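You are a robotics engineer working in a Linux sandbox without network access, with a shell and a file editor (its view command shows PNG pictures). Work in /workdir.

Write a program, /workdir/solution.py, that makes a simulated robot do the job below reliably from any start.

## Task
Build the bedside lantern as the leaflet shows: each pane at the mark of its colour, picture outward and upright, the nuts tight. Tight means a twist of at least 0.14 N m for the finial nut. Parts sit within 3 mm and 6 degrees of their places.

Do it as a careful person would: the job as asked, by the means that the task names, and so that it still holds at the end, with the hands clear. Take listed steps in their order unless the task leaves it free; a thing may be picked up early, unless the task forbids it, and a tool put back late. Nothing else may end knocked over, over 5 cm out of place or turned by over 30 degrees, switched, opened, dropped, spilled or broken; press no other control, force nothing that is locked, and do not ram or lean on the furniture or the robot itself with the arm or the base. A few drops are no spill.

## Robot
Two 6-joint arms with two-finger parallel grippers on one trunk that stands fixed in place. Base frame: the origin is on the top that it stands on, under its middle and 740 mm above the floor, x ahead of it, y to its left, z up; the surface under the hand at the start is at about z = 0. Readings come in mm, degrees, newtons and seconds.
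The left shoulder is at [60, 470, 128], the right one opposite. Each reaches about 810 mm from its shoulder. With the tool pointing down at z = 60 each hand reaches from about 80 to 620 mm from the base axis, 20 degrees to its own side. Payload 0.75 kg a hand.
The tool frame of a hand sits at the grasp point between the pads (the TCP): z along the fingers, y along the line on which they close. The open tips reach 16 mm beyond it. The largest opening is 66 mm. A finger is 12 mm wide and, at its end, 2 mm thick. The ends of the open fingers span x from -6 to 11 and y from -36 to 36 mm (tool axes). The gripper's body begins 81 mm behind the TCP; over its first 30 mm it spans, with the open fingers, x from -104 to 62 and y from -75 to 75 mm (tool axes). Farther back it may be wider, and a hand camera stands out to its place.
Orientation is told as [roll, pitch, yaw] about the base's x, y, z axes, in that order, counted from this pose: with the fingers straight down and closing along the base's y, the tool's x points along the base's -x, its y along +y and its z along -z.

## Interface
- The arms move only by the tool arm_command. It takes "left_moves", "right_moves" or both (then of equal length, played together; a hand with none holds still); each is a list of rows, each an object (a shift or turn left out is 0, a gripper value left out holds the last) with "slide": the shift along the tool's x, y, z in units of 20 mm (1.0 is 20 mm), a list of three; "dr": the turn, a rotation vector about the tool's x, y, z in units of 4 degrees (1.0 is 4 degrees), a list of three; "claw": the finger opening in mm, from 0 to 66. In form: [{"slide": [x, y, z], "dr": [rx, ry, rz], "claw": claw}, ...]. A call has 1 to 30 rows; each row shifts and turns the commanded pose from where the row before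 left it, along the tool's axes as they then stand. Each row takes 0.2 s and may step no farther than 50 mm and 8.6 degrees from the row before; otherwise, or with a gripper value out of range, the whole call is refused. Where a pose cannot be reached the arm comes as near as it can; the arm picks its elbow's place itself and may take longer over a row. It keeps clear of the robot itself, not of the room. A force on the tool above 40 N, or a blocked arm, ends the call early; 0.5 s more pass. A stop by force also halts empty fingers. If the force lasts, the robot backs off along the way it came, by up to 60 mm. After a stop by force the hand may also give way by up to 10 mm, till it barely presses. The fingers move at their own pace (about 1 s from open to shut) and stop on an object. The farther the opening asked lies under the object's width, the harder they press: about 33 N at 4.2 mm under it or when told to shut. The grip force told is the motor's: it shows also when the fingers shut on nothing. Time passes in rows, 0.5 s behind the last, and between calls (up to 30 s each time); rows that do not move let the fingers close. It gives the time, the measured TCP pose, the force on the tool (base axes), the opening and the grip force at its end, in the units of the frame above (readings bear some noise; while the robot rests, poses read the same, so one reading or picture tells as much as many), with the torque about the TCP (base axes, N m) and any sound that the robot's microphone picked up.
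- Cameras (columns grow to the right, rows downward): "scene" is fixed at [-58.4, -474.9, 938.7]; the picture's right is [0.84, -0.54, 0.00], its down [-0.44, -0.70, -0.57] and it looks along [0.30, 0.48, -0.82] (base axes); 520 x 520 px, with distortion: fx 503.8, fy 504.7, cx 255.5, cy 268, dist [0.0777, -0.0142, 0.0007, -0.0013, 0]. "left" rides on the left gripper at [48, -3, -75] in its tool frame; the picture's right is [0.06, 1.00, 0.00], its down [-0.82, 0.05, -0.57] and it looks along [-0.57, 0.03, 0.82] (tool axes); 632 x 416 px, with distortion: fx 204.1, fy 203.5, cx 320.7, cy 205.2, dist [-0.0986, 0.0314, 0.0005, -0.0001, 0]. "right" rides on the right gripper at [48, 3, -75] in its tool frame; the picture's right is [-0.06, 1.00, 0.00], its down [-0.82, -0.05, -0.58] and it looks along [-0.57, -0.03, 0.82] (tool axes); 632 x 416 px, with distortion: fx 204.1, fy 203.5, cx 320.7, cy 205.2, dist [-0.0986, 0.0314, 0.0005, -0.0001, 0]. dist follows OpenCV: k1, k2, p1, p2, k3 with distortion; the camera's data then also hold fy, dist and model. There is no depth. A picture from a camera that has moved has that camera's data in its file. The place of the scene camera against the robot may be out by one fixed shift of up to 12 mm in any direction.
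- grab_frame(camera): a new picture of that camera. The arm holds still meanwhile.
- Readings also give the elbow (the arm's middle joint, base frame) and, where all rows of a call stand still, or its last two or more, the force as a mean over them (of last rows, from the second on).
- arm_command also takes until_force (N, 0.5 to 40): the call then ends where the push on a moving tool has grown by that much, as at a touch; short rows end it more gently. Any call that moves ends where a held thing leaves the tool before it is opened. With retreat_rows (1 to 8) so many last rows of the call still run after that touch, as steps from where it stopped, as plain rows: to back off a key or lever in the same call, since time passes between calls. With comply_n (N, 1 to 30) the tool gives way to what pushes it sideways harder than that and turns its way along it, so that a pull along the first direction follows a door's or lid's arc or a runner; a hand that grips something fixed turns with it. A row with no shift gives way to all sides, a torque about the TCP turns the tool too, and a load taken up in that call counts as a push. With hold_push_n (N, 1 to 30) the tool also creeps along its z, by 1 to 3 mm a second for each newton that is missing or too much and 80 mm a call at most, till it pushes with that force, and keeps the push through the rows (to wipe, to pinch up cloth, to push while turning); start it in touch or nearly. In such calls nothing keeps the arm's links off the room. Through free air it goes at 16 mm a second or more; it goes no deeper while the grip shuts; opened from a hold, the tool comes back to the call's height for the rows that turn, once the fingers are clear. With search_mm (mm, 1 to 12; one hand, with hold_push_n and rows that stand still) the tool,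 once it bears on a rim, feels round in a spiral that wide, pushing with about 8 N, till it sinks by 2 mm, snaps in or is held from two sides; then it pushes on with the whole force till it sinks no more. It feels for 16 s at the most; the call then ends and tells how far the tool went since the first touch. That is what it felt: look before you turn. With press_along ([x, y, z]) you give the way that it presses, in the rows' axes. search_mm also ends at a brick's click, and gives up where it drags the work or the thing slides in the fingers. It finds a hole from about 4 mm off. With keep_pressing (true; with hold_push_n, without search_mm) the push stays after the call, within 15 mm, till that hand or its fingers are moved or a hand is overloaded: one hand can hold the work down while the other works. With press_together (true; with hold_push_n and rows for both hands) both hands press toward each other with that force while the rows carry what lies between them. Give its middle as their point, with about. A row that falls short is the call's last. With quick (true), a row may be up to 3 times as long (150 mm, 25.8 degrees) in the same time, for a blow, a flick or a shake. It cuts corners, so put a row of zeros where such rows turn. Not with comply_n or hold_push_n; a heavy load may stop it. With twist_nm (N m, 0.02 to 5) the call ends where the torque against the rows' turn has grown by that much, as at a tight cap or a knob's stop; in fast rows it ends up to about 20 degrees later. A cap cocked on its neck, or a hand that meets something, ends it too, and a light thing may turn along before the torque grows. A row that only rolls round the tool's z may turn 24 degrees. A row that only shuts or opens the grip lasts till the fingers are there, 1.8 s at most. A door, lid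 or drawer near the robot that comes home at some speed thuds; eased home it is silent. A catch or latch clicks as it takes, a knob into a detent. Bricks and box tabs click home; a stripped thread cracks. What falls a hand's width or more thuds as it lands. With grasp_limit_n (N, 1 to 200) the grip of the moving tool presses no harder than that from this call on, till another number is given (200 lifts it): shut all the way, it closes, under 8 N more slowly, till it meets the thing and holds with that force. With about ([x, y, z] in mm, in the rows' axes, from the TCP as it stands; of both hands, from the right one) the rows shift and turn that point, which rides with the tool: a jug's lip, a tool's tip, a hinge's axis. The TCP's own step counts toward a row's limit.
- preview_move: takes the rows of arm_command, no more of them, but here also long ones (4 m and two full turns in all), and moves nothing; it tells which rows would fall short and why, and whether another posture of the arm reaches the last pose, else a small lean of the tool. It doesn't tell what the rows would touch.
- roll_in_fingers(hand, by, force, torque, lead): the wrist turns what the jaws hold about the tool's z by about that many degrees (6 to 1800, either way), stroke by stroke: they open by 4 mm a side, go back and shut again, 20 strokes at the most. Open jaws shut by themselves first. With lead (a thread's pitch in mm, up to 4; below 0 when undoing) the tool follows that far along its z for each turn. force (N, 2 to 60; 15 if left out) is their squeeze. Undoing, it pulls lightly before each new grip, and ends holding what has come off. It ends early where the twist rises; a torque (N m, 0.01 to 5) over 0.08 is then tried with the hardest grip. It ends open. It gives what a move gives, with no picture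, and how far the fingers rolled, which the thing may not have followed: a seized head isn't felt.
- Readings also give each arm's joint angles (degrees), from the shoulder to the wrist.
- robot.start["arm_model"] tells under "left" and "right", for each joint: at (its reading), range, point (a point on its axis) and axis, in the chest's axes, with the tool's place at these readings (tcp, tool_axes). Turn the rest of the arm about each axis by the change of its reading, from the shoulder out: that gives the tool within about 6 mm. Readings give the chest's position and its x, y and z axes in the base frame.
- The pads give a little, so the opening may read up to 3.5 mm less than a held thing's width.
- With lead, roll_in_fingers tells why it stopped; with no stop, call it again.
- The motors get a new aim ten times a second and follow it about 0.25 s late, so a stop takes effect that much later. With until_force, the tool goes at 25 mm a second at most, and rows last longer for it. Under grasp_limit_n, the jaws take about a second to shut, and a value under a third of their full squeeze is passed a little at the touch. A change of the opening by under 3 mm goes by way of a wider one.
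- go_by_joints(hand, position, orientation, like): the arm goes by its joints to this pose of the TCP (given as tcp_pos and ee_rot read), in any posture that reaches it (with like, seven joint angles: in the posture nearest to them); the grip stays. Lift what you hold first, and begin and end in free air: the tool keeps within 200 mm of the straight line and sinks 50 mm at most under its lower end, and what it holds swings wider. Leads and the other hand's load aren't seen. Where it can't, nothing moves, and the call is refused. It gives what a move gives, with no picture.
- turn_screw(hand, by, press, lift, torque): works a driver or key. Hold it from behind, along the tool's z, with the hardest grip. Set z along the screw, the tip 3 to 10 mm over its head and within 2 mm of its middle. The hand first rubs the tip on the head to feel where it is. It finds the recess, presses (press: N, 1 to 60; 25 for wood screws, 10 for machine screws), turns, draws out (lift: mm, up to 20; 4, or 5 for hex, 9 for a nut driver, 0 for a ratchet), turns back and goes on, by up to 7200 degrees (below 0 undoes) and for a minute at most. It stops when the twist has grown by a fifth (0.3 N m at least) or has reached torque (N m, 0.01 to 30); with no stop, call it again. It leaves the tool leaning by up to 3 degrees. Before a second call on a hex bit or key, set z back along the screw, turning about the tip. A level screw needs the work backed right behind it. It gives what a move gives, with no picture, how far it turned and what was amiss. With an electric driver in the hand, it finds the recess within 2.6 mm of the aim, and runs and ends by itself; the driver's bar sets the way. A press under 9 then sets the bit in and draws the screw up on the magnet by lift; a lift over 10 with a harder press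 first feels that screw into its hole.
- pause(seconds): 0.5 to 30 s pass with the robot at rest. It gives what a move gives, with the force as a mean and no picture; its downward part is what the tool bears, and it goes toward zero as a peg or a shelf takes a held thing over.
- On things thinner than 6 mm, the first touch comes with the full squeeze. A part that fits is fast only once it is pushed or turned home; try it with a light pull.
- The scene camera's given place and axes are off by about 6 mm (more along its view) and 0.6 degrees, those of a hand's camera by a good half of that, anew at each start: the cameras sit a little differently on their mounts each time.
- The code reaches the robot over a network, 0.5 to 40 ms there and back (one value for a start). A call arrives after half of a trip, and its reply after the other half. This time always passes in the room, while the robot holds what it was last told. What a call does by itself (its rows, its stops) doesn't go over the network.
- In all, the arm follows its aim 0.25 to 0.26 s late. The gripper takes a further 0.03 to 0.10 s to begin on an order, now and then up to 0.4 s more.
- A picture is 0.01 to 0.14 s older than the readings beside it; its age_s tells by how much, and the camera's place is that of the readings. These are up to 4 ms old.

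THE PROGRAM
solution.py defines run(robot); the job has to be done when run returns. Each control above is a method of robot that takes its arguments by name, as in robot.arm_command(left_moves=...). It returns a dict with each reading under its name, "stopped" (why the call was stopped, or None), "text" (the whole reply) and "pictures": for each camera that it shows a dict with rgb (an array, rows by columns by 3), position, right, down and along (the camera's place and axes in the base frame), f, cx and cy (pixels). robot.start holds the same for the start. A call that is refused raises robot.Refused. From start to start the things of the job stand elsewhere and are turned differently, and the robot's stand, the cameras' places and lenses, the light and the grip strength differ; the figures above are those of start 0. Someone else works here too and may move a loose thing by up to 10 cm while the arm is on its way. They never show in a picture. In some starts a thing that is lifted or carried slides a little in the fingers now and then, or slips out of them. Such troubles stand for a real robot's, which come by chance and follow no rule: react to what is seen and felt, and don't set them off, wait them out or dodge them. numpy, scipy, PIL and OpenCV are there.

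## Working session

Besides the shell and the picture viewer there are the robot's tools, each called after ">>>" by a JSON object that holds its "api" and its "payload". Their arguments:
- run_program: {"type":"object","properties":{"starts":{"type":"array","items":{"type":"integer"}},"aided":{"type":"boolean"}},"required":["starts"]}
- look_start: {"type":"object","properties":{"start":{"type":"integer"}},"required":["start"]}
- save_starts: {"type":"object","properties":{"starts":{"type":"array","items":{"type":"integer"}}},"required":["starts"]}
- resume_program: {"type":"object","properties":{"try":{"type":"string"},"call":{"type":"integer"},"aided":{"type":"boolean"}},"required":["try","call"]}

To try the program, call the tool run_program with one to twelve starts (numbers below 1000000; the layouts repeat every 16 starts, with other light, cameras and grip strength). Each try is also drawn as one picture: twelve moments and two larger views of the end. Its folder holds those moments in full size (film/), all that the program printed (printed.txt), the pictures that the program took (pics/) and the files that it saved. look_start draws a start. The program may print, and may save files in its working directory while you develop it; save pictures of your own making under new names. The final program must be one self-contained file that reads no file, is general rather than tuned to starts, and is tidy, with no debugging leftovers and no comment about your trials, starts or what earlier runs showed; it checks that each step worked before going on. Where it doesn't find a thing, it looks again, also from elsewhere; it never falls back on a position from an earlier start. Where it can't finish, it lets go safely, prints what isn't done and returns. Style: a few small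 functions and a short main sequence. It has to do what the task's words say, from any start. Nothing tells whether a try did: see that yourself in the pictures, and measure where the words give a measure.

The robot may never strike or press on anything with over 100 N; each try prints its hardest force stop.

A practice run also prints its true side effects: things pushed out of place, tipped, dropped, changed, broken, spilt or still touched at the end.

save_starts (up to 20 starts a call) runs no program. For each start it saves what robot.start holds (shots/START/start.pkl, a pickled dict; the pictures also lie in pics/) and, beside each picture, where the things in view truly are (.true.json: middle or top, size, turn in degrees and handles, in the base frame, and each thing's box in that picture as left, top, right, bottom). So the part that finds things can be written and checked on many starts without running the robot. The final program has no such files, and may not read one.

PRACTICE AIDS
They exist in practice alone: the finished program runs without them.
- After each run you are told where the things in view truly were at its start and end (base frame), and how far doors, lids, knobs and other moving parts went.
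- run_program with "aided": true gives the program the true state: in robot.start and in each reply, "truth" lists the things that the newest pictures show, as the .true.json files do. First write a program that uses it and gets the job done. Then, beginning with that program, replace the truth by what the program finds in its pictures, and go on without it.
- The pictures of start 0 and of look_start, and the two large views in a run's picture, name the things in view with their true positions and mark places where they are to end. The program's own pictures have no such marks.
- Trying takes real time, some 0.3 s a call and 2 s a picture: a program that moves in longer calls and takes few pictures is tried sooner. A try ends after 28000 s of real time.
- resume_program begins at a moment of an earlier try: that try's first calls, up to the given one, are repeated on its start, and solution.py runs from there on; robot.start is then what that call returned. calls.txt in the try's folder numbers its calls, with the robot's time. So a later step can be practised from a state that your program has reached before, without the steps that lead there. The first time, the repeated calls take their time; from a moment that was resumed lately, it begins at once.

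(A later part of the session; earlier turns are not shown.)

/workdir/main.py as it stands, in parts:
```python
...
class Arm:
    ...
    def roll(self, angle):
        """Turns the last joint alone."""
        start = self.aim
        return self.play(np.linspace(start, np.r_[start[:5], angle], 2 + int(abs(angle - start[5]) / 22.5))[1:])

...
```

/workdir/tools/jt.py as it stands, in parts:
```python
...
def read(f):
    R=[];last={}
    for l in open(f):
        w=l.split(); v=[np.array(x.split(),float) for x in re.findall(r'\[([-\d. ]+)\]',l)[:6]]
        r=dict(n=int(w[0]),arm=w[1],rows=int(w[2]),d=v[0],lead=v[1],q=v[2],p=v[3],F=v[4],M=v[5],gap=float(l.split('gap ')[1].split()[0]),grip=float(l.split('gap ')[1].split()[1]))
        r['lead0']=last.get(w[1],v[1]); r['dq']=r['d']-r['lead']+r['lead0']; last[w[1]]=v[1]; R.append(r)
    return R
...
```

```bash
cd /workdir
cd runs/039_start0; grep 'DONE\|PLAN\|MISHAP\|STOPPED\|TIGHTEN' log.txt | tail -32 | cut -c1-170
```

```text
340 PLAN yellow pane [324 219 9] left lean -10.0 effort [20, 0] to [217 38 32] STOP 1.5 s
398 PLAN yellow pane [217 39 31] right lean -10.0 effort [32, 31] to [259 -27 31] last 0.4 s
458 DONE yellow pane t 463.2 cpu 47 base [271.4 25.7 9.4 -0.3 0.3 -12.4]
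458 PLAN green pane [324 354 10] left lean 20.0 effort [0, 71] to [325 14 31] last 0.5 s
517 DONE green pane t 550.9 cpu 51 base [271.2 26.5 9.4 -0.2 0.2 -12.0]
517 PLAN red pane [444 354 9] left lean -10.0 effort [0, 0] to [218 38 32] last 0.5 s
634 DONE red pane t 652.0 cpu 61 base [270.9 26.3 9.7 -0.1 0.4 -11.9]
634 PLAN blue pane [444 219 10] left lean 10.0 effort [0, 15] to [282 80 32] last 0.7 s
691 DONE blue pane t 708.1 cpu 65 base [271.0 25.9 9.7 -0.2 0.4 -11.8]
691 PLAN top frame [408 -156 20] right lean -0.0 effort [0, 5] to [272 26 148] last 0.3 s
818 DONE top frame t 736.0 cpu 78 base [271.4 25.7 9.5 -0.1 0.4 -11.6]
824 PLAN nut [208 -182 10] right lean -0.0 effort [0, 36] to [207 -17 161] last 0.8 s
1042 TIGHTEN r t 1014.1 gap 18.2 [196.4 -15.0 175.8] [-55.0 -55.0 146.0 -0.0 -0.0 -120.0] true[197 -14 167]y-22.0t0 d[-0 -1 -1]
1046 DONE nut t 841.5 cpu 84 base [261.9 29.1 9.8 0.0 0.3 -12.0]
1053 PLAN nut [386 -287 9] right lean -0.0 effort [0, 47] to [305 -35 160] last 0.3 s
1125 MISHAP in tighten the nut has slipped from the fingers
1143 PLAN nut [328 -30 159] right lean -0.0 effort [37, 70] to [328 -29 160] last 10.5 s
1321 TIGHTEN r t 1308.2 gap 18.5 [334.6 -35.6 176.1] [55.0 -55.0 146.0 -0.0 -0.0 -135.0] true[338 -34 167]y9.0t0 d[2 0 -1]
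1325 DONE nut t 1125.9 cpu 105 base [283.1 22.8 9.8 -0.2 0.4 -2.9]
1332 PLAN nut [454 -324 10] right lean -0.0 effort [0, 9] to [120 80 1] STOP 5.0 s
1401 PLAN nut [122 85 2] left lean -0.0 effort [3, 35] to [232 81 161] last 1.6 s
1603 TIGHTEN l t 1578.0 gap 17.6 [229.2 91.4 173.8] [-55.0 55.0 146.0 0.0 0.0 90.0] true[231 88 168]y-22.0t0 d[1 0 -0]
1607 DONE nut t 1583.2 cpu 120 base [275.6 25.0 10.2 -0.1 0.4 -8.2]
1613 PLAN nut [239 -265 10] right lean -0.0 effort [0, 10] to [120 80 1] STOP 5.1 s
1664 PLAN nut [123 84 1] left lean -0.0 effort [22, 42] to [338 72 160] last 2.3 s
1881 TIGHTEN l t 1857.7 gap 17.6 [349.5 81.4 173.1] [55.0 55.0 146.0 0.0 0.0 120.0] true[349 83 168]y123.0t0 d[2 2 0]
1885 DONE nut t 1862.9 cpu 137 base [280.8 38.2 10.3 0.1 0.4 -11.4]
1891 PLAN roof [313 -413 3] right lean -30.0 effort [11, 0] to [281 38 150] last 0.5 s
1906 STOPPED right stopped in row 9 (right hand): the held thing left the tool; the commanded pose is now the measured one
1906 MISHAP in set_down the right arm was stopped on its way
1975 PLAN roof [348 -356 8] right lean -30.0 effort [3, 0] to [284 42 149] last 0.4 s
2025 DONE roof t 2020.8 cpu 153 base [283.4 41.3 9.6 -0.3 0.1 -12.0]
```

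View /workdir/runs/039_start0/film.png

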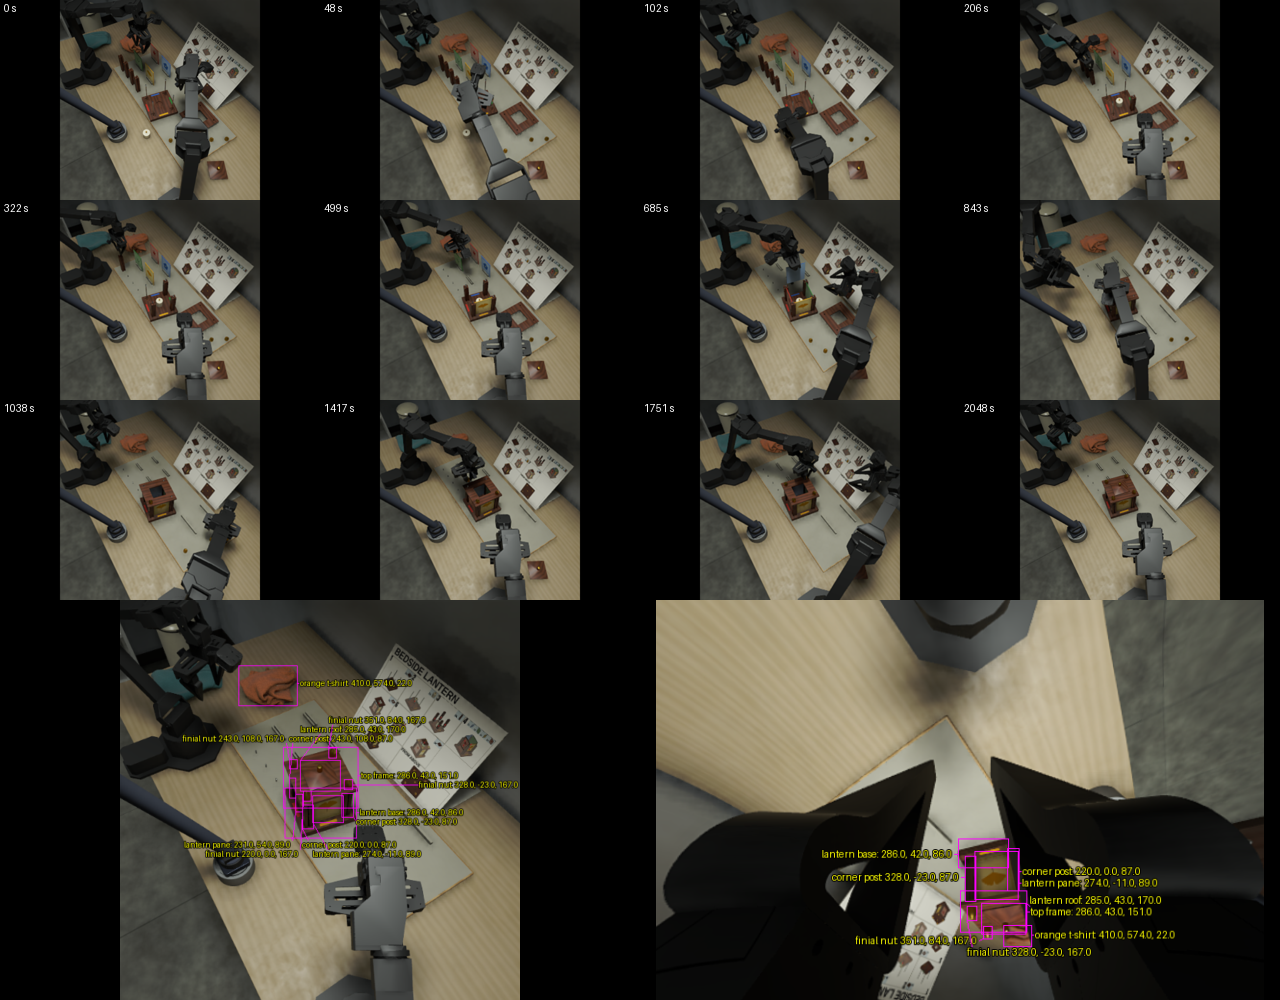

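```bash
cd /workdir/runs; for d in 038_start0 038_start3 039_start*; do python3 - $d <<'E'
import sys,glob,os,re
d=sys.argv[1]
fs=sorted(glob.glob(d+'/o*.jpg'))
t=[os.path.getmtime(f) for f in fs]; n=[int(os.path.basename(f)[1:5]) for f in fs]
c=open(d+'/calls.txt').read().split('\n')
g=sum('grab_frame' in l for l in c)
print(d,'calls',len(c),'grabs',g,'span',round(t[-1]-t[0]),'s for calls',n[0],n[-1],'per call',round((t[-1]-t[0])/(n[-1]-n[0]),2), [ (k,round((t[i]-t[0]))) for k in (300,600,900,1200,1500,1800) for i in [min(range(len(n)),key=lambda i:abs(n[i]-k))] if k<n[-1]])
E
done; head -5 039_start0/calls.txt | cut -c1-200; tail -3 039_start0/calls.txt | cut -c1-200; df -h /workdir | tail -1; du -sh /workdir/runs
```

```text
038_start0 calls 808 grabs 267 span 1139 s for calls 56 754 per call 1.63 [(300, 380), (600, 917)]
038_start3 calls 836 grabs 291 span 1155 s for calls 56 783 per call 1.59 [(300, 398), (600, 914)]
039_start0 calls 2028 grabs 477 span 3038 s for calls 56 2021 per call 1.55 [(300, 322), (600, 727), (900, 1156), (1200, 1679), (1500, 2165), (1800, 2719)]
039_start1 calls 677 grabs 251 span 711 s for calls 56 624 per call 1.25 [(300, 319), (600, 683)]
039_start10 calls 2104 grabs 500 span 3204 s for calls 56 2102 per call 1.57 [(300, 339), (600, 725), (900, 1080), (1200, 1581), (1500, 2059), (1800, 2598)]
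039_start13 calls 1326 grabs 472 span 1556 s for calls 56 1323 per call 1.23 [(300, 279), (600, 667), (900, 1028), (1200, 1399)]
039_start2 calls 1745 grabs 429 span 2568 s for calls 56 1743 per call 1.52 [(300, 305), (600, 706), (900, 1071), (1200, 1569), (1500, 2003)]
039_start3 calls 2430 grabs 743 span 3109 s for calls 56 2331 per call 1.37 [(300, 308), (600, 701), (900, 1062), (1200, 1405), (1500, 1770), (1800, 2253)]
1 0.8 s arm_command
2 2.1 s arm_command
3 2.9 s go_by_joints
4 6.1 s arm_command
5 6.8 s go_by_joints
2025 2041.5 s arm_command
2026 2044.6 s arm_command
2027 2048.2 s arm_command
/dev/vda        252G  5.2G   76G   7% /
3.3G	/workdir/runs
```

```bash
cd /workdir/runs/039_start0; awk '$1>=1080 && $1<=1130' log.txt | cut -c1-150 | grep -v 'look' ; awk '$1>=1086 && $1<=1126' joints.txt | sed 's/lead.*q \[/q [/' | cut -c1-170
```

```text
1082   carry 5.5 -> 5.7 [-0.3 1.0 0.2 0.2 -0.3 -0.1] F [-2 -2 2] gap 17.8 
1086   carry 1 -> 4.3 [-0.5 0.1 3.3 -0.3 0.1 -0.1] F [2 3 2] gap 17.8 
1087   carry 1 -> 4.3 [-0.7 0.3 3.3 0.1 0.4 0.1] F [2 3 5] gap 17.8 
1088   carry 1 -> 4.1 [-0.8 0.5 3.1 -0.1 0.3 0.0] F [-2 -4 10] gap 17.8 
1089   carry 1 -> 1.4 [-1.1 1.0 0.4 -0.2 0.6 -0.2] F [2 1 16] gap 17.8 
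1090   carry 0 -> 1.4 [-1.1 0.9 1.4 -0.1 0.1 -0.2] F [-4 -9 5] gap 17.8 
1091   carry -2 -> 1.3 [-1.1 0.9 3.3 -0.3 0.5 -0.3] F [4 3 17] gap 17.8 
1095 CHECK_HOLD r t 1072.7 gap 17.8 [303.0 -37.9 176.9] [2.6 0.0 -4.1 -0.7 -3.1 0.2] true[305 -36 172]y55.0t0 d[0 1 -3]
1095 SET_DOWN r t 1072.7 gap 17.8 [303.0 -37.9 176.9] [2.6 0.0 -4.1 -0.7 -3.1 0.2] true[305 -36 172]y55.0t0 d[0 1 -3]
1125 MISHAP in tighten the nut has slipped from the fingers
1129 RELEASE r t 1104.4 gap 36.0 [303.8 -36.1 230.4] [55.0 -55.0 151.0 -0.0 -0.0 -135.0] true[326 -32 171]y70.0t0 d[21 4 -2]
1129 BACK_OFF r t 1104.4 gap 36.0 [303.8 -36.1 230.4] [55.0 -55.0 151.0 -0.0 -0.0 -135.0] true[326 -32 171]y70.0t0 d[21 4 -2]
1086 r 2 1068.4 d [0.18 -1.74 1.11 -0.25 -1.14 -0.01] q [61 36 53 0 86 -155] p [302.3 -37.2 179.9] F [2 3 2] M [0.00 0.08 0.02] gap 17.8 32.8
1087 r 2 1069.3 d [0.14 0.60 0.49 -0.18 -0.36 0.05] q [61 36 53 -0 86 -155] p [302.5 -37.2 179.8] F [2 3 5] M [-0.07 0.10 0.01] gap 17.8 33.5
1088 r 2 1070.2 d [-0.12 1.02 0.37 0.51 -0.19 0.05] q [61 36 53 0 86 -155] p [302.7 -37.4 179.7] F [-2 -4 10] M [-0.02 -0.09 -0.02] gap 17.8 32.9
1089 r 1 1071.0 d [0.11 0.21 0.33 0.08 -0.17 0.09] q [61 36 54 0 85 -155] p [303.2 -37.7 177.0] F [2 1 16] M [-0.36 0.02 0.01] gap 17.8 32.9
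1090 r 1 1071.7 d [0.11 0.41 -1.39 0.13 0.94 -0.12] q [61 37 53 0 86 -155] p [303.2 -37.5 177.0] F [-4 -9 5] M [0.13 -0.30 -0.04] gap 17.8 33.1
1091 r 2 1072.7 d [0.14 -0.16 1.64 0.01 -0.83 -0.07] q [61 36 54 0 85 -155] p [303.2 -37.6 176.9] F [4 3 17] M [-0.41 -0.04 -0.05] gap 17.8 33.3
1096 r 1 1073.9 d [0.00 0.00 0.00 0.00 -0.00 18.00] q [61 36 54 0 85 -138] p [303.1 -37.6 176.6] F [4 2 16] M [-0.35 -0.07 0.00] gap 18.0 32.4
1097 r 1 1074.7 d [0.00 0.00 -0.00 0.00 0.00 18.00] q [61 36 54 0 85 -119] p [303.2 -37.5 176.5] F [3 4 15] M [-0.42 0.07 0.04] gap 18.2 33.2
1098 r 1 1075.5 d [0.00 0.00 -0.00 -0.00 0.00 18.00] q [61 36 54 0 85 -102] p [303.2 -37.5 176.3] F [1 1 12] M [-0.46 -0.03 0.04] gap 18.2 32.7
1099 r 1 1076.3 d [0.00 0.00 -0.00 -0.00 0.00 18.00] q [61 36 54 0 85 -84] p [303.1 -37.5 176.2] F [-0 -3 11] M [-0.18 -0.09 0.05] gap 18.2 32.6
1100 r 1 1077.0 d [0.00 0.00 0.00 -0.00 0.00 18.00] q [61 36 54 0 85 -66] p [303.1 -37.7 176.0] F [2 2 12] M [-0.26 0.03 -0.01] gap 18.2 33.6
1101 r 1 1077.8 d [0.00 0.00 0.00 -0.00 0.00 18.00] q [61 36 54 0 85 -48] p [303.1 -37.7 176.0] F [4 4 13] M [-0.22 0.12 0.03] gap 18.2 33.3
1102 r 1 1078.5 d [0.00 0.00 0.00 -0.00 0.00 18.00] q [61 36 54 0 85 -30] p [303.1 -37.9 175.8] F [2 0 11] M [-0.13 0.10 0.02] gap 18.0 32.8
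1103 r 1 1079.2 d [0.00 0.00 0.00 -0.00 0.00 18.00] q [61 36 54 0 85 -12] p [303.3 -37.8 175.5] F [1 1 10] M [-0.07 -0.11 0.01] gap 17.8 32.9
1104 r 1 1080.0 d [0.00 0.00 0.00 -0.00 0.00 18.00] q [61 36 54 0 85 6] p [303.4 -37.7 175.3] F [1 -2 9] M [0.15 -0.13 -0.01] gap 17.8 33.1
1105 r 1 1080.7 d [0.00 0.00 0.00 -0.00 0.00 18.00] q [61 37 54 0 85 24] p [303.2 -37.8 175.0] F [1 -1 10] M [0.02 -0.27 0.04] gap 17.8 33.0
1106 r 1 1081.5 d [0.00 -0.00 0.00 -0.00 -0.00 18.00] q [60 36 54 0 85 42] p [302.8 -38.0 174.7] F [1 -2 10] M [-0.07 -0.21 0.02] gap 17.8 33.3
1107 r 1 1082.3 d [0.00 -0.00 0.00 -0.00 -0.00 18.00] q [60 36 54 0 85 60] p [302.7 -37.9 174.4] F [1 -0 11] M [-0.17 -0.07 0.02] gap 17.8 33.4
1108 r 1 1083.0 d [0.00 0.00 -0.00 -0.00 0.00 18.00] q [61 36 54 0 85 78] p [302.7 -37.8 174.2] F [3 2 16] M [-0.25 0.00 0.01] gap 18.0 33.6
1109 r 1 1083.8 d [0.00 0.00 0.00 -0.00 -0.00 18.00] q [61 36 54 0 85 96] p [302.9 -37.4 173.9] F [2 -1 11] M [-0.05 -0.01 0.01] gap 18.0 32.8
1110 r 1 1084.5 d [0.00 0.00 0.00 -0.00 0.00 18.00] q [61 36 54 0 85 114] p [302.9 -37.3 173.8] F [-2 -5 10] M [0.01 0.03 0.00] gap 17.8 32.7
1111 r 1 1085.3 d [0.00 0.00 0.00 -0.00 0.00 18.00] q [61 37 54 0 85 133] p [303.1 -37.2 173.6] F [-1 -5 10] M [0.05 -0.07 0.01] gap 17.8 33.4
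1112 r 1 1086.0 d [0.00 0.00 0.00 -0.00 0.00 18.00] q [61 37 54 0 85 150] p [303.1 -37.3 173.5] F [0 -3 11] M [-0.06 0.00 0.02] gap 17.8 32.9
1113 r 1 1086.8 d [0.00 0.00 0.00 -0.00 0.00 9.63] q [61 37 54 0 85 160] p [303.2 -37.3 173.4] F [3 0 12] M [-0.21 0.00 0.06] gap 17.8 32.7
1114 r 3 1088.1 d [0.00 0.00 0.00 -0.00 0.00 0.00] q [60 37 54 0 85 160] p [308.4 -39.2 173.2] F [3 0 10] M [-0.07 0.11 0.01] gap 35.3 0.1
1115 r 15 1091.6 d [0.00 0.00 0.00 -0.00 0.00 -320.00] q [63 36 54 1 85 -159] p [280.1 -27.0 173.5] F [-4 0 11] M [-0.24 0.08 -0.04] gap 35.3 0.0
1117 r 2 1092.7 d [0.00 -0.03 -1.35 -0.00 0.69 0.00] q [62 37 54 1 86 -159] p [286.5 -29.5 173.4] F [-6 -6 1] M [0.03 -0.09 -0.02] gap 35.5 0.0
1118 r 1 1093.4 d [0.00 -0.01 -0.35 -0.00 0.36 0.00] q [62 37 53 1 86 -159] p [291.9 -31.4 173.1] F [-5 -10 -3] M [0.09 0.01 -0.02] gap 35.6 0.0
1119 r 1 1094.1 d [0.00 0.01 -0.41 0.00 0.41 -0.00] q [62 37 53 1 86 -160] p [293.7 -32.2 173.2] F [-6 -8 -4] M [0.15 -0.01 -0.05] gap 35.8 0.1
1120 r 2 1095.1 d [-0.01 0.01 0.05 -3.12 -0.51 0.17] q [62 37 53 -2 86 -160] p [300.7 -34.8 173.2] F [-5 -5 2] M [-0.03 0.19 -0.01] gap 36.0 0.3
1121 r 1 1095.8 d [-0.00 -0.00 0.00 -0.79 0.15 0.03] q [62 37 53 -3 86 -159] p [305.3 -37.5 173.8] F [-4 -6 -3] M [0.21 0.01 0.04] gap 35.8 0.0
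1122 r 1 1096.6 d [0.00 -0.00 -0.00 0.91 0.00 -0.04] q [62 37 53 -3 86 -159] p [305.7 -37.8 173.7] F [-2 -5 -1] M [-0.03 -0.09 -0.02] gap 35.8 0.0
1123 r 1 1097.3 d [0.00 0.00 -0.00 0.84 -0.04 -0.05] q [62 37 53 -2 86 -159] p [303.5 -36.4 173.5] F [-3 -4 -1] M [-0.07 -0.03 0.00] gap 35.8 0.0
1124 r 3 1098.9 d [0.00 -0.00 0.00 0.00 0.00 0.00] q [61 37 53 -1 86 -159] p [305.4 -36.2 173.3] F [3 5 3] M [-0.09 0.13 0.03] gap 0.0 25.7
1125 r 1 1099.6 d [0.00 0.00 0.00 0.00 -0.00 18.00] q [61 37 53 -1 86 -142] p [305.3 -36.9 173.2] F [1 1 1] M [-0.02 -0.05 -0.03] gap 0.0 26.2
1126 r 1 1100.3 d [-0.10 -1.00 0.64 0.15 -0.38 0.25] q [61 37 53 -1 86 -141] p [305.2 -36.9 172.9] F [6 10 6] M [-0.12 0.11 0.01] gap 0.0 25.6
```

```bash
cd /workdir; cat > tools/strokes.py <<'E'
import sys,re,numpy as np
def rows(d):
    for l in open(d+'/joints.txt'):
        a=l.split(); v=[np.array(x.split(),float) for x in re.findall(r'\[([-\d. ]*)\]',l)[:6]]
        g=l.split('gap')[1].split()
        yield dict(n=int(a[0]),arm=a[1],rows=int(a[2]),t=float(a[3]),d=v[0],lead=v[1],q=v[2],p=v[3],F=v[4],M=v[5],gap=float(g[0]),grip=float(g[1]))
if __name__=='__main__':
  R=list(rows(sys.argv[1])); lo,hi=(int(sys.argv[2]),int(sys.argv[3])) if len(sys.argv)>2 else (0,1e9)
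  i=0
  while i<len(R):
    r=R[i]; roll=lambda r:abs(r['d'][:5]).max()<.011 and r['d'][5]>1
    if roll(r) and lo<=r['n']<=hi:
        j=i
        while j<len(R) and roll(R[j]): j+=1
        S=R[i:j]; Mz=[s['M'][2] for s in S]; nx=R[min(j+1,len(R)-1)]
        print(r['n'],r['arm'],len(S),'p0',r['p'].round(),'dp',(S[-1]['p']-r['p']).round(1),'Fz %.0f..%.0f'%(r['F'][2],S[-1]['F'][2]),'gap %.1f..%.1f'%(min(s['gap'] for s in S),max(s['gap'] for s in S)),'Mz med %.2f max %.2f'%(np.median(Mz),max(Mz)),'last',*Mz[-4:],'back',(nx['p']-S[-1]['p']).round())
        i=j
    else: i+=1
E
python3 tools/strokes.py runs/039_start0 | cut -c1-190; python3 tools/strokes.py runs/039_start2 | cut -c1-190
```

```text
863 r 18 p0 [206. -16. 177.] dp [-0.6 -0.2 -2.1] Fz 12..10 gap 17.8..18.0 Mz med 0.02 max 0.05 last -0.03 0.01 0.05 0.02 back [ 5. -1. -3.]
892 r 18 p0 [206. -16. 177.] dp [-2.9 -0.3 -0.7] Fz -1..0 gap 17.6..17.8 Mz med 0.04 max 0.08 last 0.04 0.08 0.02 0.07 back [2. 1. 0.]
915 r 18 p0 [203. -14. 176.] dp [-0.8  0.7 -0.9] Fz -0..1 gap 17.6..17.8 Mz med 0.03 max 0.07 last 0.04 0.01 -0.01 0.05 back [2. 0. 0.]
942 r 18 p0 [202. -13. 176.] dp [-1.2 -0.4 -0.7] Fz 0..0 gap 17.6..18.0 Mz med 0.02 max 0.05 last 0.02 0.01 0.0 0.01 back [ 3. -0.  0.]
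966 r 18 p0 [199. -15. 175.] dp [-1.6  0.5 -0.9] Fz 0..0 gap 17.6..18.0 Mz med 0.02 max 0.04 last 0.03 0.04 0.03 0.04 back [ 2. -0.  0.]
990 r 18 p0 [197. -14. 175.] dp [-0.4  0.1 -1.5] Fz 0..0 gap 17.6..18.4 Mz med 0.02 max 0.05 last 0.03 0.04 0.04 0.04 back [-0.  0.  1.]
1013 r 18 p0 [198. -14. 175.] dp [-1.3  0.8 -0.1] Fz 0..0 gap 18.0..18.4 Mz med 0.03 max 0.11 last 0.03 0.07 0.07 0.11 back [ 2. -1.  1.]
1037 r 6 p0 [197. -15. 176.] dp [-0.4 -0.2 -0.1] Fz -0..0 gap 18.2..18.2 Mz med 0.22 max 0.31 last 0.2 0.23 0.3 0.31 back [0. 0. 0.]
1096 r 18 p0 [303. -38. 177.] dp [ 0.1  0.3 -3.2] Fz 16..12 gap 17.8..18.2 Mz med 0.02 max 0.06 last 0.0 0.01 0.02 0.06 back [-23.  10.   0.]
1125 r 1 p0 [305. -37. 173.] dp [0. 0. 0.] Fz 1..1 gap 0.0..0.0 Mz med -0.03 max -0.03 last -0.03 back [-2.  1. -0.]
1157 r 14 p0 [327. -32. 178.] dp [0.6 1.3 0.3] Fz 4..1 gap 18.0..18.2 Mz med 0.04 max 0.06 last 0.05 -0.01 0.02 0.04 back [-1.  1.  1.]
1180 r 18 p0 [328. -31. 174.] dp [ 0.3  0.1 -0.2] Fz 1..-0 gap 17.8..17.8 Mz med 0.03 max 0.07 last 0.03 0.05 0.03 -0.02 back [-0.  1.  1.]
1203 r 18 p0 [328. -32. 176.] dp [-0.1 -1.  -0.3] Fz -1..0 gap 17.6..17.6 Mz med 0.03 max 0.05 last 0.01 0.03 0.0 0.01 back [ 1. -1.  0.]
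1230 r 18 p0 [333. -29. 178.] dp [ 1.2 -3.  -0.6] Fz -1..-0 gap 18.7..18.9 Mz med 0.02 max 0.04 last 0.02 0.01 0.03 0.0 back [-2.  2.  3.]
1259 r 18 p0 [335. -30. 173.] dp [-0.1 -0.7 -0.1] Fz 2..2 gap 17.8..18.2 Mz med 0.04 max 0.10 last 0.04 0.07 0.06 0.04 back [ 4. -0. -0.]
1287 r 25 p0 [333. -32. 173.] dp [ 2.2 -4.  -0.2] Fz 2..9 gap 17.8..18.2 Mz med 0.08 max 0.21 last 0.19 0.18 0.15 0.17 back [-0.  4.  0.]
1319 r 3 p0 [335. -36. 176.] dp [-0.2 -0.1 -0.1] Fz -0..-1 gap 18.2..18.5 Mz med 0.28 max 0.34 last 0.18 0.34 0.28 back [-0. -0. -0.]
1438 l 18 p0 [232.  81. 178.] dp [ 0.6  0.9 -0.6] Fz 7..5 gap 18.7..18.7 Mz med 0.03 max 0.05 last 0.03 0.04 0.05 0.05 back [-1.  1. -0.]
1465 l 18 p0 [233.  84. 177.] dp [-4.1  2.2 -0.8] Fz -0..1 gap 19.1..19.3 Mz med 0.03 max 0.06 last 0.03 0.03 0.03 0.02 back [ 2. -1.  0.]
1487 l 18 p0 [232.  85. 176.] dp [-1.1  0.5  0.1] Fz 1..4 gap 18.7..19.1 Mz med 0.03 max 0.05 last 0.0 0.03 0.0 0.04 back [ 1. -1.  0.]
1509 l 18 p0 [232.  84. 176.] dp [ 0.   0.3 -0.9] Fz 1..1 gap 18.0..18.5 Mz med 0.02 max 0.06 last 0.01 0.06 0.02 0.03 back [ 0. -0. -0.]
1534 l 18 p0 [232.  86. 175.] dp [-3.4  1.7 -0.2] Fz 2..0 gap 17.6..17.8 Mz med 0.03 max 0.07 last 0.03 0.06 0.01 0.05 back [ 3. -1. -0.]
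1558 l 18 p0 [230.  86. 175.] dp [-0.6  1.8 -0.6] Fz 2..-0 gap 17.6..17.6 Mz med 0.02 max 0.06 last 0.02 -0.03 0.06 0.03 back [ 2. -2.  0.]
1584 l 20 p0 [231.  88. 174.] dp [-1.4  3.1 -0.4] Fz 1..4 gap 17.6..18.0 Mz med 0.04 max 0.33 last 0.2 0.24 0.27 0.33 back [ 0.  0. -0.]
1705 l 19 p0 [337.  70. 181.] dp [ 1.2  2.9 -0.8] Fz 4..-4 gap 18.0..18.2 Mz med 0.02 max 0.06 last 0.01 0.04 0.02 0.06 back [-1. -0. -0.]
1734 l 18 p0 [337.  76. 173.] dp [ 1.8  2.3 -0.1] Fz 1..-4 gap 17.8..18.0 Mz med 0.02 max 0.06 last 0.02 0.04 0.03 0.01 back [-2. -2.  2.]
1761 l 18 p0 [339.  76. 175.] dp [ 4.7  0.  -0.5] Fz 4..-0 gap 17.8..17.8 Mz med 0.03 max 0.07 last 0.03 0.02 0.04 0.04 back [-3. -0.  0.]
1788 l 18 p0 [341.  79. 175.] dp [ 2.   2.1 -0.4] Fz -1..-0 gap 17.8..18.0 Mz med 0.04 max 0.10 last 0.03 0.06 0.03 0.05 back [-3. -3.  0.]
1811 l 18 p0 [344.  80. 174.] dp [ 2.7 -0.4  0.2] Fz 1..-1 gap 17.6..17.8 Mz med 0.02 max 0.06 last 0.05 0.02 0.0 0.02 back [-1. -1.  0.]
1838 l 18 p0 [345.  81. 175.] dp [1.9 0.3 0.2] Fz -1..-1 gap 18.2..18.2 Mz med 0.02 max 0.07 last 0.0 0.07 -0.01 0.04 back [-1. -1.  2.]
1864 l 18 p0 [346.  82. 174.] dp [ 4.  -0.1 -0.6] Fz -0..-1 gap 17.6..17.8 Mz med 0.04 max 0.31 last 0.05 0.14 0.26 0.31 back [0. 0. 0.]
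979 r 18 p0 [201. -44. 178.] dp [ 0.5  0.2 -1.7] Fz 6..8 gap 18.8..19.0 Mz med 0.02 max 0.06 last 0.02 0.0 0.02 0.05 back [ 0. -2. -4.]
1007 r 18 p0 [200. -45. 178.] dp [-1.3 -0.2 -0.1] Fz 0..3 gap 18.8..18.8 Mz med 0.02 max 0.08 last 0.03 0.02 0.0 0.0 back [2. 0. 0.]
1032 r 18 p0 [199. -44. 178.] dp [-0.4  0.2 -0.4] Fz 0..1 gap 18.8..19.0 Mz med 0.03 max 0.07 last 0.0 0.06 0.02 0.03 back [1. 1. 1.]
1060 r 18 p0 [198. -45. 172.] dp [-0.8  0.4 -0.5] Fz 1..3 gap 19.3..19.3 Mz med 0.02 max 0.05 last 0.01 0.02 0.02 -0.01 back [ 1. -0.  0.]
1088 r 18 p0 [196. -45. 179.] dp [-2.   0.6 -0.2] Fz -0..-1 gap 18.8..19.0 Mz med 0.02 max 0.07 last 0.01 0.02 0.03 0.04 back [2. 0. 1.]
1113 r 18 p0 [194. -44. 176.] dp [-0.9  0.9  0.1] Fz 1..2 gap 18.8..18.8 Mz med 0.02 max 0.06 last -0.02 -0.01 0.02 0.0 back [1. 0. 0.]
1142 r 17 p0 [191. -44. 172.] dp [0.9 0.7 0. ] Fz 0..-1 gap 17.9..18.5 Mz med 0.04 max 0.28 last 0.11 0.21 0.25 0.28 back [0. 0. 1.]
1211 r 19 p0 [300. -48. 177.] dp [-0.1 -2.7 -0.8] Fz 1..-1 gap 18.8..19.0 Mz med 0.02 max 0.06 last 0.06 0.03 -0.03 0.02 back [-7.  4.  0.]
1241 r 18 p0 [299. -50. 173.] dp [ 0.  -0.1  0.1] Fz 0..4 gap 19.3..19.3 Mz med 0.03 max 0.07 last 0.06 0.01 0.03 0.04 back [-0.  1.  0.]
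1267 r 18 p0 [298. -51. 176.] dp [ 1.  -0.3 -1. ] Fz 1..-0 gap 18.5..18.8 Mz med 0.03 max 0.06 last 0.04 0.06 0.02 0.02 back [0. 1. 2.]
1296 r 18 p0 [301. -50. 178.] dp [ 2.9 -3.3 -0.2] Fz 1..-0 gap 18.2..18.5 Mz med 0.04 max 0.07 last 0.04 0.02 -0.01 0.0 back [-2.  2.  0.]
1321 r 18 p0 [303. -52. 176.] dp [ 1.  -0.6  0.3] Fz -0..0 gap 18.2..18.2 Mz med 0.03 max 0.07 last 0.02 0.07 0.0 0.03 back [0. 2. 0.]
1346 r 18 p0 [303. -52. 172.] dp [ 1.5 -4.6  0. ] Fz 6..8 gap 17.9..18.2 Mz med 0.04 max 0.11 last 0.06 0.07 0.04 0.01 back [-2.  4.  0.]
1372 r 28 p0 [304. -56. 176.] dp [ 0.5 -0.7 -0.2] Fz 0..1 gap 18.2..19.0 Mz med 0.11 max 0.27 last 0.15 0.16 0.23 0.17 back [-0.  0.  0.]
1409 r 14 p0 [304. -60. 176.] dp [12.8 -9.9  2. ] Fz 0..3 gap 0.0..18.8 Mz med 0.13 max 0.32 last 0.03 0.09 0.11 0.0 back [-0.  0. -0.]
1455 r 6 p0 [305. -61. 174.] dp [-0.4 -0.5  0.2] Fz 0..0 gap 16.0..19.0 Mz med 0.15 max 0.30 last 0.03 0.3 0.23 0.15 back [ 3. -1.  0.]
1468 r 6 p0 [309. -66. 174.] dp [ 2.8 -1.3  1.7] Fz -0..4 gap 1.4..17.1 Mz med 0.20 max 0.40 last 0.39 0.4 0.11 0.0 back [ 0.  0. -0.]
1501 r 11 p0 [296. -69. 172.] dp [-4.5  6.5  0.1] Fz 0..5 gap 14.8..18.8 Mz med 0.28 max 0.45 last 0.45 0.28 0.22 0.2 back [-3.  3.  4.]
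1538 r 11 p0 [296. -72. 174.] dp [-0.9  1.2  0.1] Fz 1..0 gap 12.6..19.0 Mz med 0.13 max 0.32 last 0.23 0.08 0.13 -0.02 back [ 2. -4.  6.]
1555 r 1 p0 [294. -72. 172.] dp [0. 0. 0.] Fz 1..1 gap 0.0..0.0 Mz med 0.04 max 0.04 last 0.04 back [-0.  0.  0.]
1580 r 7 p0 [325. -57. 175.] dp [1.1 1.  0.9] Fz 0..-0 gap 9.8..18.5 Mz med 0.15 max 0.29 last 0.19 0.1 0.29 0.03 back [1. 2. 2.]
1615 r 3 p0 [323. -64. 177.] dp [ 1.5 -1.8  1.1] Fz -0..0 gap 17.6..19.0 Mz med 0.27 max 0.28 last 0.28 0.27 0.1 back [-0.  2.  3.]
1649 r 6 p0 [337. -57. 175.] dp [-1.6  1.5  0.2] Fz 2..0 gap 18.5..19.0 Mz med 0.16 max 0.27 last 0.27 0.22 0.09 0.08 back [ 2. -2.  1.]
1662 r 23 p0 [334. -57. 176.] dp [12.  -8.3  2. ] Fz 1..-2 gap 0.0..19.0 Mz med 0.22 max 0.30 last 0.28 0.24 0.16 0.02 back [ 0. -0. -0.]
1712 r 12 p0 [341. -47. 174.] dp [-5.2  0.6  0.8] Fz 0..-0 gap 13.2..18.8 Mz med 0.21 max 0.45 last 0.35 0.11 0.16 0.11 back [-1.  1.  4.]
```

```bash
cd /workdir; for s in 3 13; do grep 'DONE\|PLAN\|MISHAP\|STOPPED\|TIGHTEN\|INSPECT' runs/039_start$s/log.txt | sed -n '/DONE top/,$p' | cut -c1-150;  python3 tools/strokes.py runs/039_start$s | tail -n 5 | cut -c1-190; done
```

```text
1453 DONE top frame t 1323.6 cpu 134 base [253.4 15.4 9.1 -0.1 -0.1 2.7]
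1459 INSPECT nut True [408.3 -334.9 10.1] tilt 0 true[411 -335 21]y90.0t0 d[3 -0 -1]
1459 PLAN nut [408 -335 10] right lean -0.0 effort [0, 34] to [201 -42 160] last 0.3 s
1739 TIGHTEN r t 1584.5 gap 17.8 [187.4 -39.4 170.9] [-55.0 -55.0 146.0 -0.0 -0.0 -135.0] true[195 -41 167]y-114.0t0 d[0 -3 0]
1743 DONE nut t 1379.1 cpu 141 base [250.8 16.2 8.9 -0.3 -0.5 0.6]
1749 INSPECT nut True [326.1 -372.3 7.9] tilt 0 true[329 -373 21]y90.0t0 d[3 -1 1]
1749 PLAN nut [326 -372 8] right lean -0.0 effort [0, 48] to [304 -37 160] last 0.4 s
1813 MISHAP in tighten the nut has slipped from the fingers
1824 INSPECT base True [245.3 15.4 8.1] tilt 0 true[249 16 86]y-90.0t0 d[4 -0 1]
1831 INSPECT nut False [299.8 -38.7 159.6] tilt 0 true[323 4 163]y-72.0t116 d[23 43 -9]
1883 INSPECT nut True [531.7 -273.9 -0.3] tilt 0 true[535 -275 12]y-44.0t0 d[3 -1 0]
1889 INSPECT nut True [531.6 -274.1 1.0] tilt 0 true[535 -275 12]y-44.0t0 d[3 -1 -1]
1889 PLAN nut [532 -274 1] right lean -0.0 effort [0, 46] to [300 -39 159] last 0.3 s
1987 MISHAP in tighten the nut has slipped from the fingers
1998 INSPECT base False [245.3 15.9 8.7] tilt 0 true[258 -9 86]y-70.0t0 d[13 -25 0]
2049 INSPECT base True [253.9 -8.6 8.7] tilt 0 true[258 -9 86]y-70.0t0 d[4 -1 0]
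2055 INSPECT nut True [324.4 -40.9 159.4] tilt 0 true[329 -41 171]y120.0t0 d[5 -0 -0]
2055 PLAN nut [324 -41 159] right lean -0.0 effort [25, 58] to [325 -41 159] last 13.6 s
2217 TIGHTEN r t 2117.5 gap 18.1 [323.6 -46.9 174.7] [55.0 -55.0 146.0 -0.0 -0.0 -165.0] true[329 -47 167]y-84.0t0 d[5 -0 0]
2221 DONE nut t 1908.5 cpu 182 base [255.0 -11.9 8.6 -0.1 0.1 18.0]
2227 INSPECT nut True [298.0 -250.5 9.2] tilt 0 true[301 -251 21]y-34.0t0 d[3 -1 -0]
2227 PLAN nut [298 -250 9] right lean -0.0 effort [0, 67] to [186 24 160] last 0.6 s
2353 TIGHTEN r t 2229.0 gap 17.8 [183.3 23.4 173.9] [-55.0 55.0 146.0 -0.0 -0.0 -150.0] true[189 26 171]y-101.0t0 d[3 -0 4]
2357 DONE nut t 2159.2 cpu 190 base [254.7 -10.4 8.9 0.0 -0.2 16.7]
2363 INSPECT nut False [528.0 -272.0 0.0] tilt 0 true[327 -48 167]y172.0t0 d[-201 224 155]
2415 INSPECT nut False [255.0 -227.0 9.0] tilt 0 true[221 -80 167]y92.0t0 d[-34 147 146]
2421 INSPECT nut False [270.0 -386.0 9.0] tilt 0 true[221 -80 167]y92.0t0 d[-49 306 146]
2427 INSPECT nut False [39.0 352.0 0.0] tilt 0 true[190 26 171]y90.0t0 d[151 -326 159]
2156 r 18 p0 [325. -46. 174.] dp [-0.8 -0.7 -0.2] Fz 0..1 gap 17.8..17.8 Mz med 0.01 max 0.06 last 0.01 0.01 0.03 0.02 back [-0.  1.  1.]
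2183 r 18 p0 [326. -46. 175.] dp [-1.2  1.2 -0.6] Fz 0..1 gap 17.8..17.8 Mz med 0.02 max 0.07 last 0.01 0.0 0.01 0.02 back [-1. -1. -0.]
2208 r 10 p0 [324. -47. 175.] dp [-0.5  0.5 -0.3] Fz 0..1 gap 18.1..18.4 Mz med 0.16 max 0.38 last 0.23 0.21 0.29 0.38 back [ 0. -0. -0.]
2311 r 18 p0 [185.  22. 177.] dp [ 0.8  0.7 -2.5] Fz 13..12 gap 17.8..18.1 Mz med 0.03 max 0.06 last 0.06 0.03 0.04 0.03 back [-12.   0.  -1.]
2338 r 16 p0 [186.  26. 174.] dp [-2.5 -2.3  0.2] Fz 12..17 gap 17.8..17.8 Mz med 0.19 max 0.36 last 0.22 0.25 0.29 0.36 back [ 1. -1.  2.]
1060 DONE top frame t 940.9 cpu 96 base [222.7 9.8 8.2 -1.3 0.4 179.8]
1066 INSPECT nut True [372.4 -362.5 9.1] tilt 0 true[380 -365 21]y-84.0t0 d[8 -3 -0]
1066 PLAN nut [372 -362 9] right lean -0.0 effort [0, 32] to [165 -44 158] last 0.4 s
1069 MISHAP in take_hold the nut is not where it was
1079 INSPECT base True [220.9 9.5 8.4] tilt 0 true[231 8 85]y89.0t1 d[10 -2 -0]
1085 INSPECT nut False [372.4 -362.5 9.1] tilt 0 true[390 -273 21]y-97.0t0 d[18 89 -0]
1137 INSPECT nut True [587.6 -278.8 -0.5] tilt 0 true[596 -282 12]y84.0t0 d[8 -3 0]
1137 PLAN nut [588 -279 -0] right lean 20.0 effort [3, 3] to [162 11 155] STOP 6.5 s
1175 PLAN nut [162 10 155] left lean -0.0 effort [0, 32] to [276 64 159] last 0.9 s
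1249 MISHAP in tighten the nut has slipped from the fingers
1259 INSPECT base True [221.2 10.0 8.5] tilt 0 true[231 8 85]y89.0t1 d[10 -2 -0]
1265 INSPECT nut False [276.4 64.4 159.6] tilt 0 true[255 111 19]y155.0t90 d[-21 47 -153]
1317 INSPECT nut True [237.3 100.5 19.9] tilt 103 true[255 111 19]y155.0t90 d[11 1 2]
1323 INSPECT nut True [239.0 101.8 20.3] tilt 91 true[255 111 19]y155.0t90 d[11 -2 -1]
1221 l 19 p0 [276.  59. 180.] dp [-0.9 -1.  -0.2] Fz 9..4 gap 18.0..18.0 Mz med 0.01 max 0.06 last 0.0 0.0 0.03 -0.05 back [ 0.  1. -1.]
1249 l 1 p0 [275.  62. 174.] dp [0. 0. 0.] Fz 2..2 gap 4.3..4.3 Mz med 0.00 max 0.00 last 0.0 back [-3. -2.  1.]
```

```bash
cd /workdir/runs; awk '$1>=1749 && $1<=1814' 039_start3/log.txt | cut -c1-170 | sed 's/post:[0-9./]* //g; s/\(yellow\|green\|red\|blue\):[0-9./]* //g'; echo; awk '$1>=1190 && $1<=1249' 039_start13/log.txt | cut -c1-170| sed 's/post:[0-9./]* //g; s/\(yellow\|green\|red\|blue\):[0-9./]* //g'
```

```text
1749  look r nut:0.83/1.3
1749  look r nut:0.90/1.4
1749  look r nut:0.88/0.6
1749 INSPECT nut True [326.1 -372.3 7.9] tilt 0 true[329 -373 21]y90.0t0 d[3 -1 1]
1749 PLAN nut [326 -372 8] right lean -0.0 effort [0, 48] to [304 -37 160] last 0.4 s
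1752  look r roof:0.54/0.9
1752  look r nut:0.85/0.7
1755  look r roof:0.52/0.4
1755  look r nut:0.75/0.0
1758 TAKE_HOLD r t 1612.2 gap 19.2 [326.2 -373.3 25.9] [0.6 0.9 0.0 0.1 -0.1 0.0] true[329 -373 21]y90.0t0 d[3 -1 2]
1760   carry 6 -> 5.1 [-2.1 -1.8 -0.9 -0.1 -0.1 -0.2] F [0 0 -7] gap 19.2 
1761   carry 35 -> 36.5 [-0.0 -1.0 1.5 -0.0 -0.2 -0.2] F [1 0 -6] gap 19.2 
1763  look r nut:0.89/4.8
1763  look l
1763 CHECK_HOLD r t 1615.4 gap 19.2 [326.0 -374.3 62.3] [-6.0 -0.4 10.0 -0.7 11.1 0.0] true[329 -375 57]y90.0t0 d[-2 -0 11]
1766 WATCH l t 1626.3 gap 65.6 [179.7 90.9 277.0]
1767  look r top frame:0.91/4.7 base:0.81/6.1 post:0.62/7.2
1768  look l top frame:0.83/1.0 base:0.80/1.2 nut:0.87/1.4 nut:0.05/0.5
1770  look r nut:0.87/0.5
1770  look l nut:0.10/0.0
1770 CHECK_HOLD r t 1623.2 gap 19.2 [303.9 -39.6 226.7] [-6.2 -0.5 10.0 -0.3 10.5 -0.0] true[307 -40 221]y-43.0t10 d[9 5 10]
1771   carry 25.5 -> 23.4 [-1.2 1.3 -2.1 -0.1 0.2 0.2] F [-3 -4 -2] gap 19.2 
1772   carry 17.5 -> 19.0 [-0.8 0.4 1.5 0.0 -0.6 0.2] F [6 10 1] gap 19.2 
1773  look r top frame:0.88/0.7 base:0.78/0.8 post:0.86/0.6
1774  look l top frame:0.82/0.4 base:0.82/0.4 nut:0.81/0.6 nut:0.08/0.3
1775   carry 11.5 -> 11.7 [1.3 0.0 0.2 0.3 -0.4 0.1] F [8 15 4] gap 19.2 
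1776   carry 7.5 -> 8.1 [0.1 -0.8 0.6 0.2 0.1 0.1] F [8 16 4] gap 19.2 
1777  look r top frame:0.94/0.3 base:0.83/0.4 post:0.89/0.5
1778  look l top frame:0.82/0.1 base:0.82/0.2 nut:0.86/0.3 nut:0.25/0.1
1779   carry 5.5 -> 5.7 [1.0 0.2 0.2 0.1 0.2 0.0] F [9 16 5] gap 19.2 
1781   carry 1 -> -0.8 [-0.6 1.3 -1.8 0.0 -0.0 -0.1] F [9 14 4] gap 19.2 
1782   carry 0 -> -0.2 [0.6 1.0 -0.2 0.1 -0.2 -0.1] F [-0 -0 -4] gap 19.2 
1783   carry -2 -> -1.8 [-0.7 -0.5 0.2 0.0 0.3 -0.1] F [9 16 5] gap 18.4 
1784  look r top frame:0.92/0.4 base:0.82/0.4 post:0.87/0.4
1785  look l top frame:0.78/0.4 base:0.82/0.4 nut:0.90/0.5 nut:0.15/0.3
1787  look r nut:0.74/0.3
1787  look l nut:0.16/0.0
1787 CHECK_HOLD r t 1635.3 gap 18.4 [306.7 -32.1 184.6] [-6.0 -0.4 10.1 -0.3 10.5 -0.0] true[310 -33 179]y-29.0t10 d[9 4 10]
1787 SET_DOWN r t 1635.3 gap 18.4 [306.7 -32.1 184.6] [-6.0 -0.4 10.1 -0.3 10.5 -0.0] true[310 -33 179]y-29.0t10 d[9 4 10]
1809  look r base:0.75/0.4 nut:0.30/0.3
1813 MISHAP in tighten the nut has slipped from the fingers

1190   carry 6 -> 5.2 [1.3 1.0 -0.9 0.2 -0.1 0.0] F [-2 3 -4] gap 18.0 
1191   carry 35 -> 31.5 [0.6 -1.0 -3.5 -0.2 -0.1 0.1] F [-0 2 -4] gap 18.0 
1193  look l nut:0.89/1.3
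1193  look r
1193 CHECK_HOLD l t 1151.9 gap 18.0 [162.2 11.2 203.5] [-0.3 -0.3 -3.0 -0.7 0.3 0.1] true[171 10 197]y-7.0t1 d[9 -1 -3]
1196 WATCH r t 1164.4 gap 66.0 [395.6 -129.4 298.6]
1197  look l top frame:0.86/1.1 base:0.86/1.2
1198  look r base:0.88/1.9 top frame:0.90/1.9 nut:0.22/1.7
1200  look l nut:0.83/2.9
1200  look r nut:0.39/0.0
1200 CHECK_HOLD l t 1160.8 gap 18.0 [273.2 65.5 208.6] [-4.3 0.4 3.5 0.5 5.9 0.0] true[284 65 203]y-97.0t2 d[12 -4 4]
1201   carry 25.5 -> 27.3 [-2.4 0.7 1.8 0.2 0.8 -0.1] F [-4 8 -4] gap 18.0 
1202   carry 17.5 -> 17.0 [-0.1 -1.7 -0.5 -0.1 -0.1 0.1] F [2 -3 2] gap 18.0 
1203  look l top frame:0.83/0.8 base:0.80/0.8
1204  look r base:0.90/0.6 top frame:0.91/0.6 nut:0.21/0.5
1205   carry 11.5 -> 9.7 [-0.6 0.1 -1.8 0.3 -0.2 -0.2] F [6 -12 3] gap 18.0 
1206   carry 7.5 -> 8.4 [0.6 0.1 0.9 -0.0 0.3 0.3] F [6 -10 2] gap 18.0 
1207  look l top frame:0.83/0.5 base:0.79/0.7
1208  look r base:0.89/0.4 top frame:0.92/0.2 nut:0.40/0.1
1209   carry 5.5 -> 7.2 [-0.7 -0.8 1.7 -0.0 0.2 -0.1] F [-5 8 -4] gap 18.0 
1214   carry 1 -> -0.1 [2.0 -0.2 -1.1 -0.0 -0.6 -0.2] F [6 -12 3] gap 18.0 
1215   carry 0 -> 0.2 [0.1 -0.4 0.2 -0.2 0.1 0.1] F [5 -10 3] gap 18.0 
1216   carry -2 -> -0.1 [-0.1 0.8 1.9 0.1 0.2 0.2] F [-1 4 -1] gap 18.0 
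1217  look l top frame:0.85/0.9 base:0.80/1.2
1218  look r base:0.89/0.6 top frame:0.91/0.5 nut:0.52/0.5
1220  look l nut:0.70/0.2
1220  look r nut:0.38/0.0
1220 CHECK_HOLD l t 1175.2 gap 18.0 [276.0 59.3 180.5] [-4.6 0.3 3.6 0.6 6.1 -0.0] true[287 59 175]y-97.0t5 d[13 -5 4]
1220 SET_DOWN l t 1175.2 gap 18.0 [276.0 59.3 180.5] [-4.6 0.3 3.6 0.6 6.1 -0.0] true[287 59 175]y-97.0t5 d[13 -5 4]
1242  look l base:0.73/0.7 nut:0.15/0.3
1249 MISHAP in tighten the nut has slipped from the fingers
```

```bash
cd /workdir/runs; python3 - <<'E'
import cv2,numpy as np
def crop(f,c,w=360,h=300):
    im=cv2.imread(f); x,y=c; im=im[max(y-h//2,0):y+h//2,x-w//2:x+w//2]; im=cv2.resize(im,(int(w*1.3),int(h*1.3))); cv2.putText(im,f[-18:],(3,14),0,.45,(0,255,255),1); return im
a=[crop('039_start3/o1763r.jpg',(625,440)),crop('039_start3/o1770r.jpg',(625,440)),crop('039_start3/o1770l.jpg',(625,560)),crop('039_start3/o1787l.jpg',(625,600))]
b=[crop('039_start13/o1193l.jpg',(625,440)),crop('039_start13/o1200l.jpg',(625,440)),crop('039_start13/o1200r.jpg',(625,560)),crop('039_start13/o1220r.jpg',(625,600))]
cv2.imwrite('/tmp/s.png',np.vstack([np.hstack(a),np.hstack(b)]))
E
```

```text
(no output)
```

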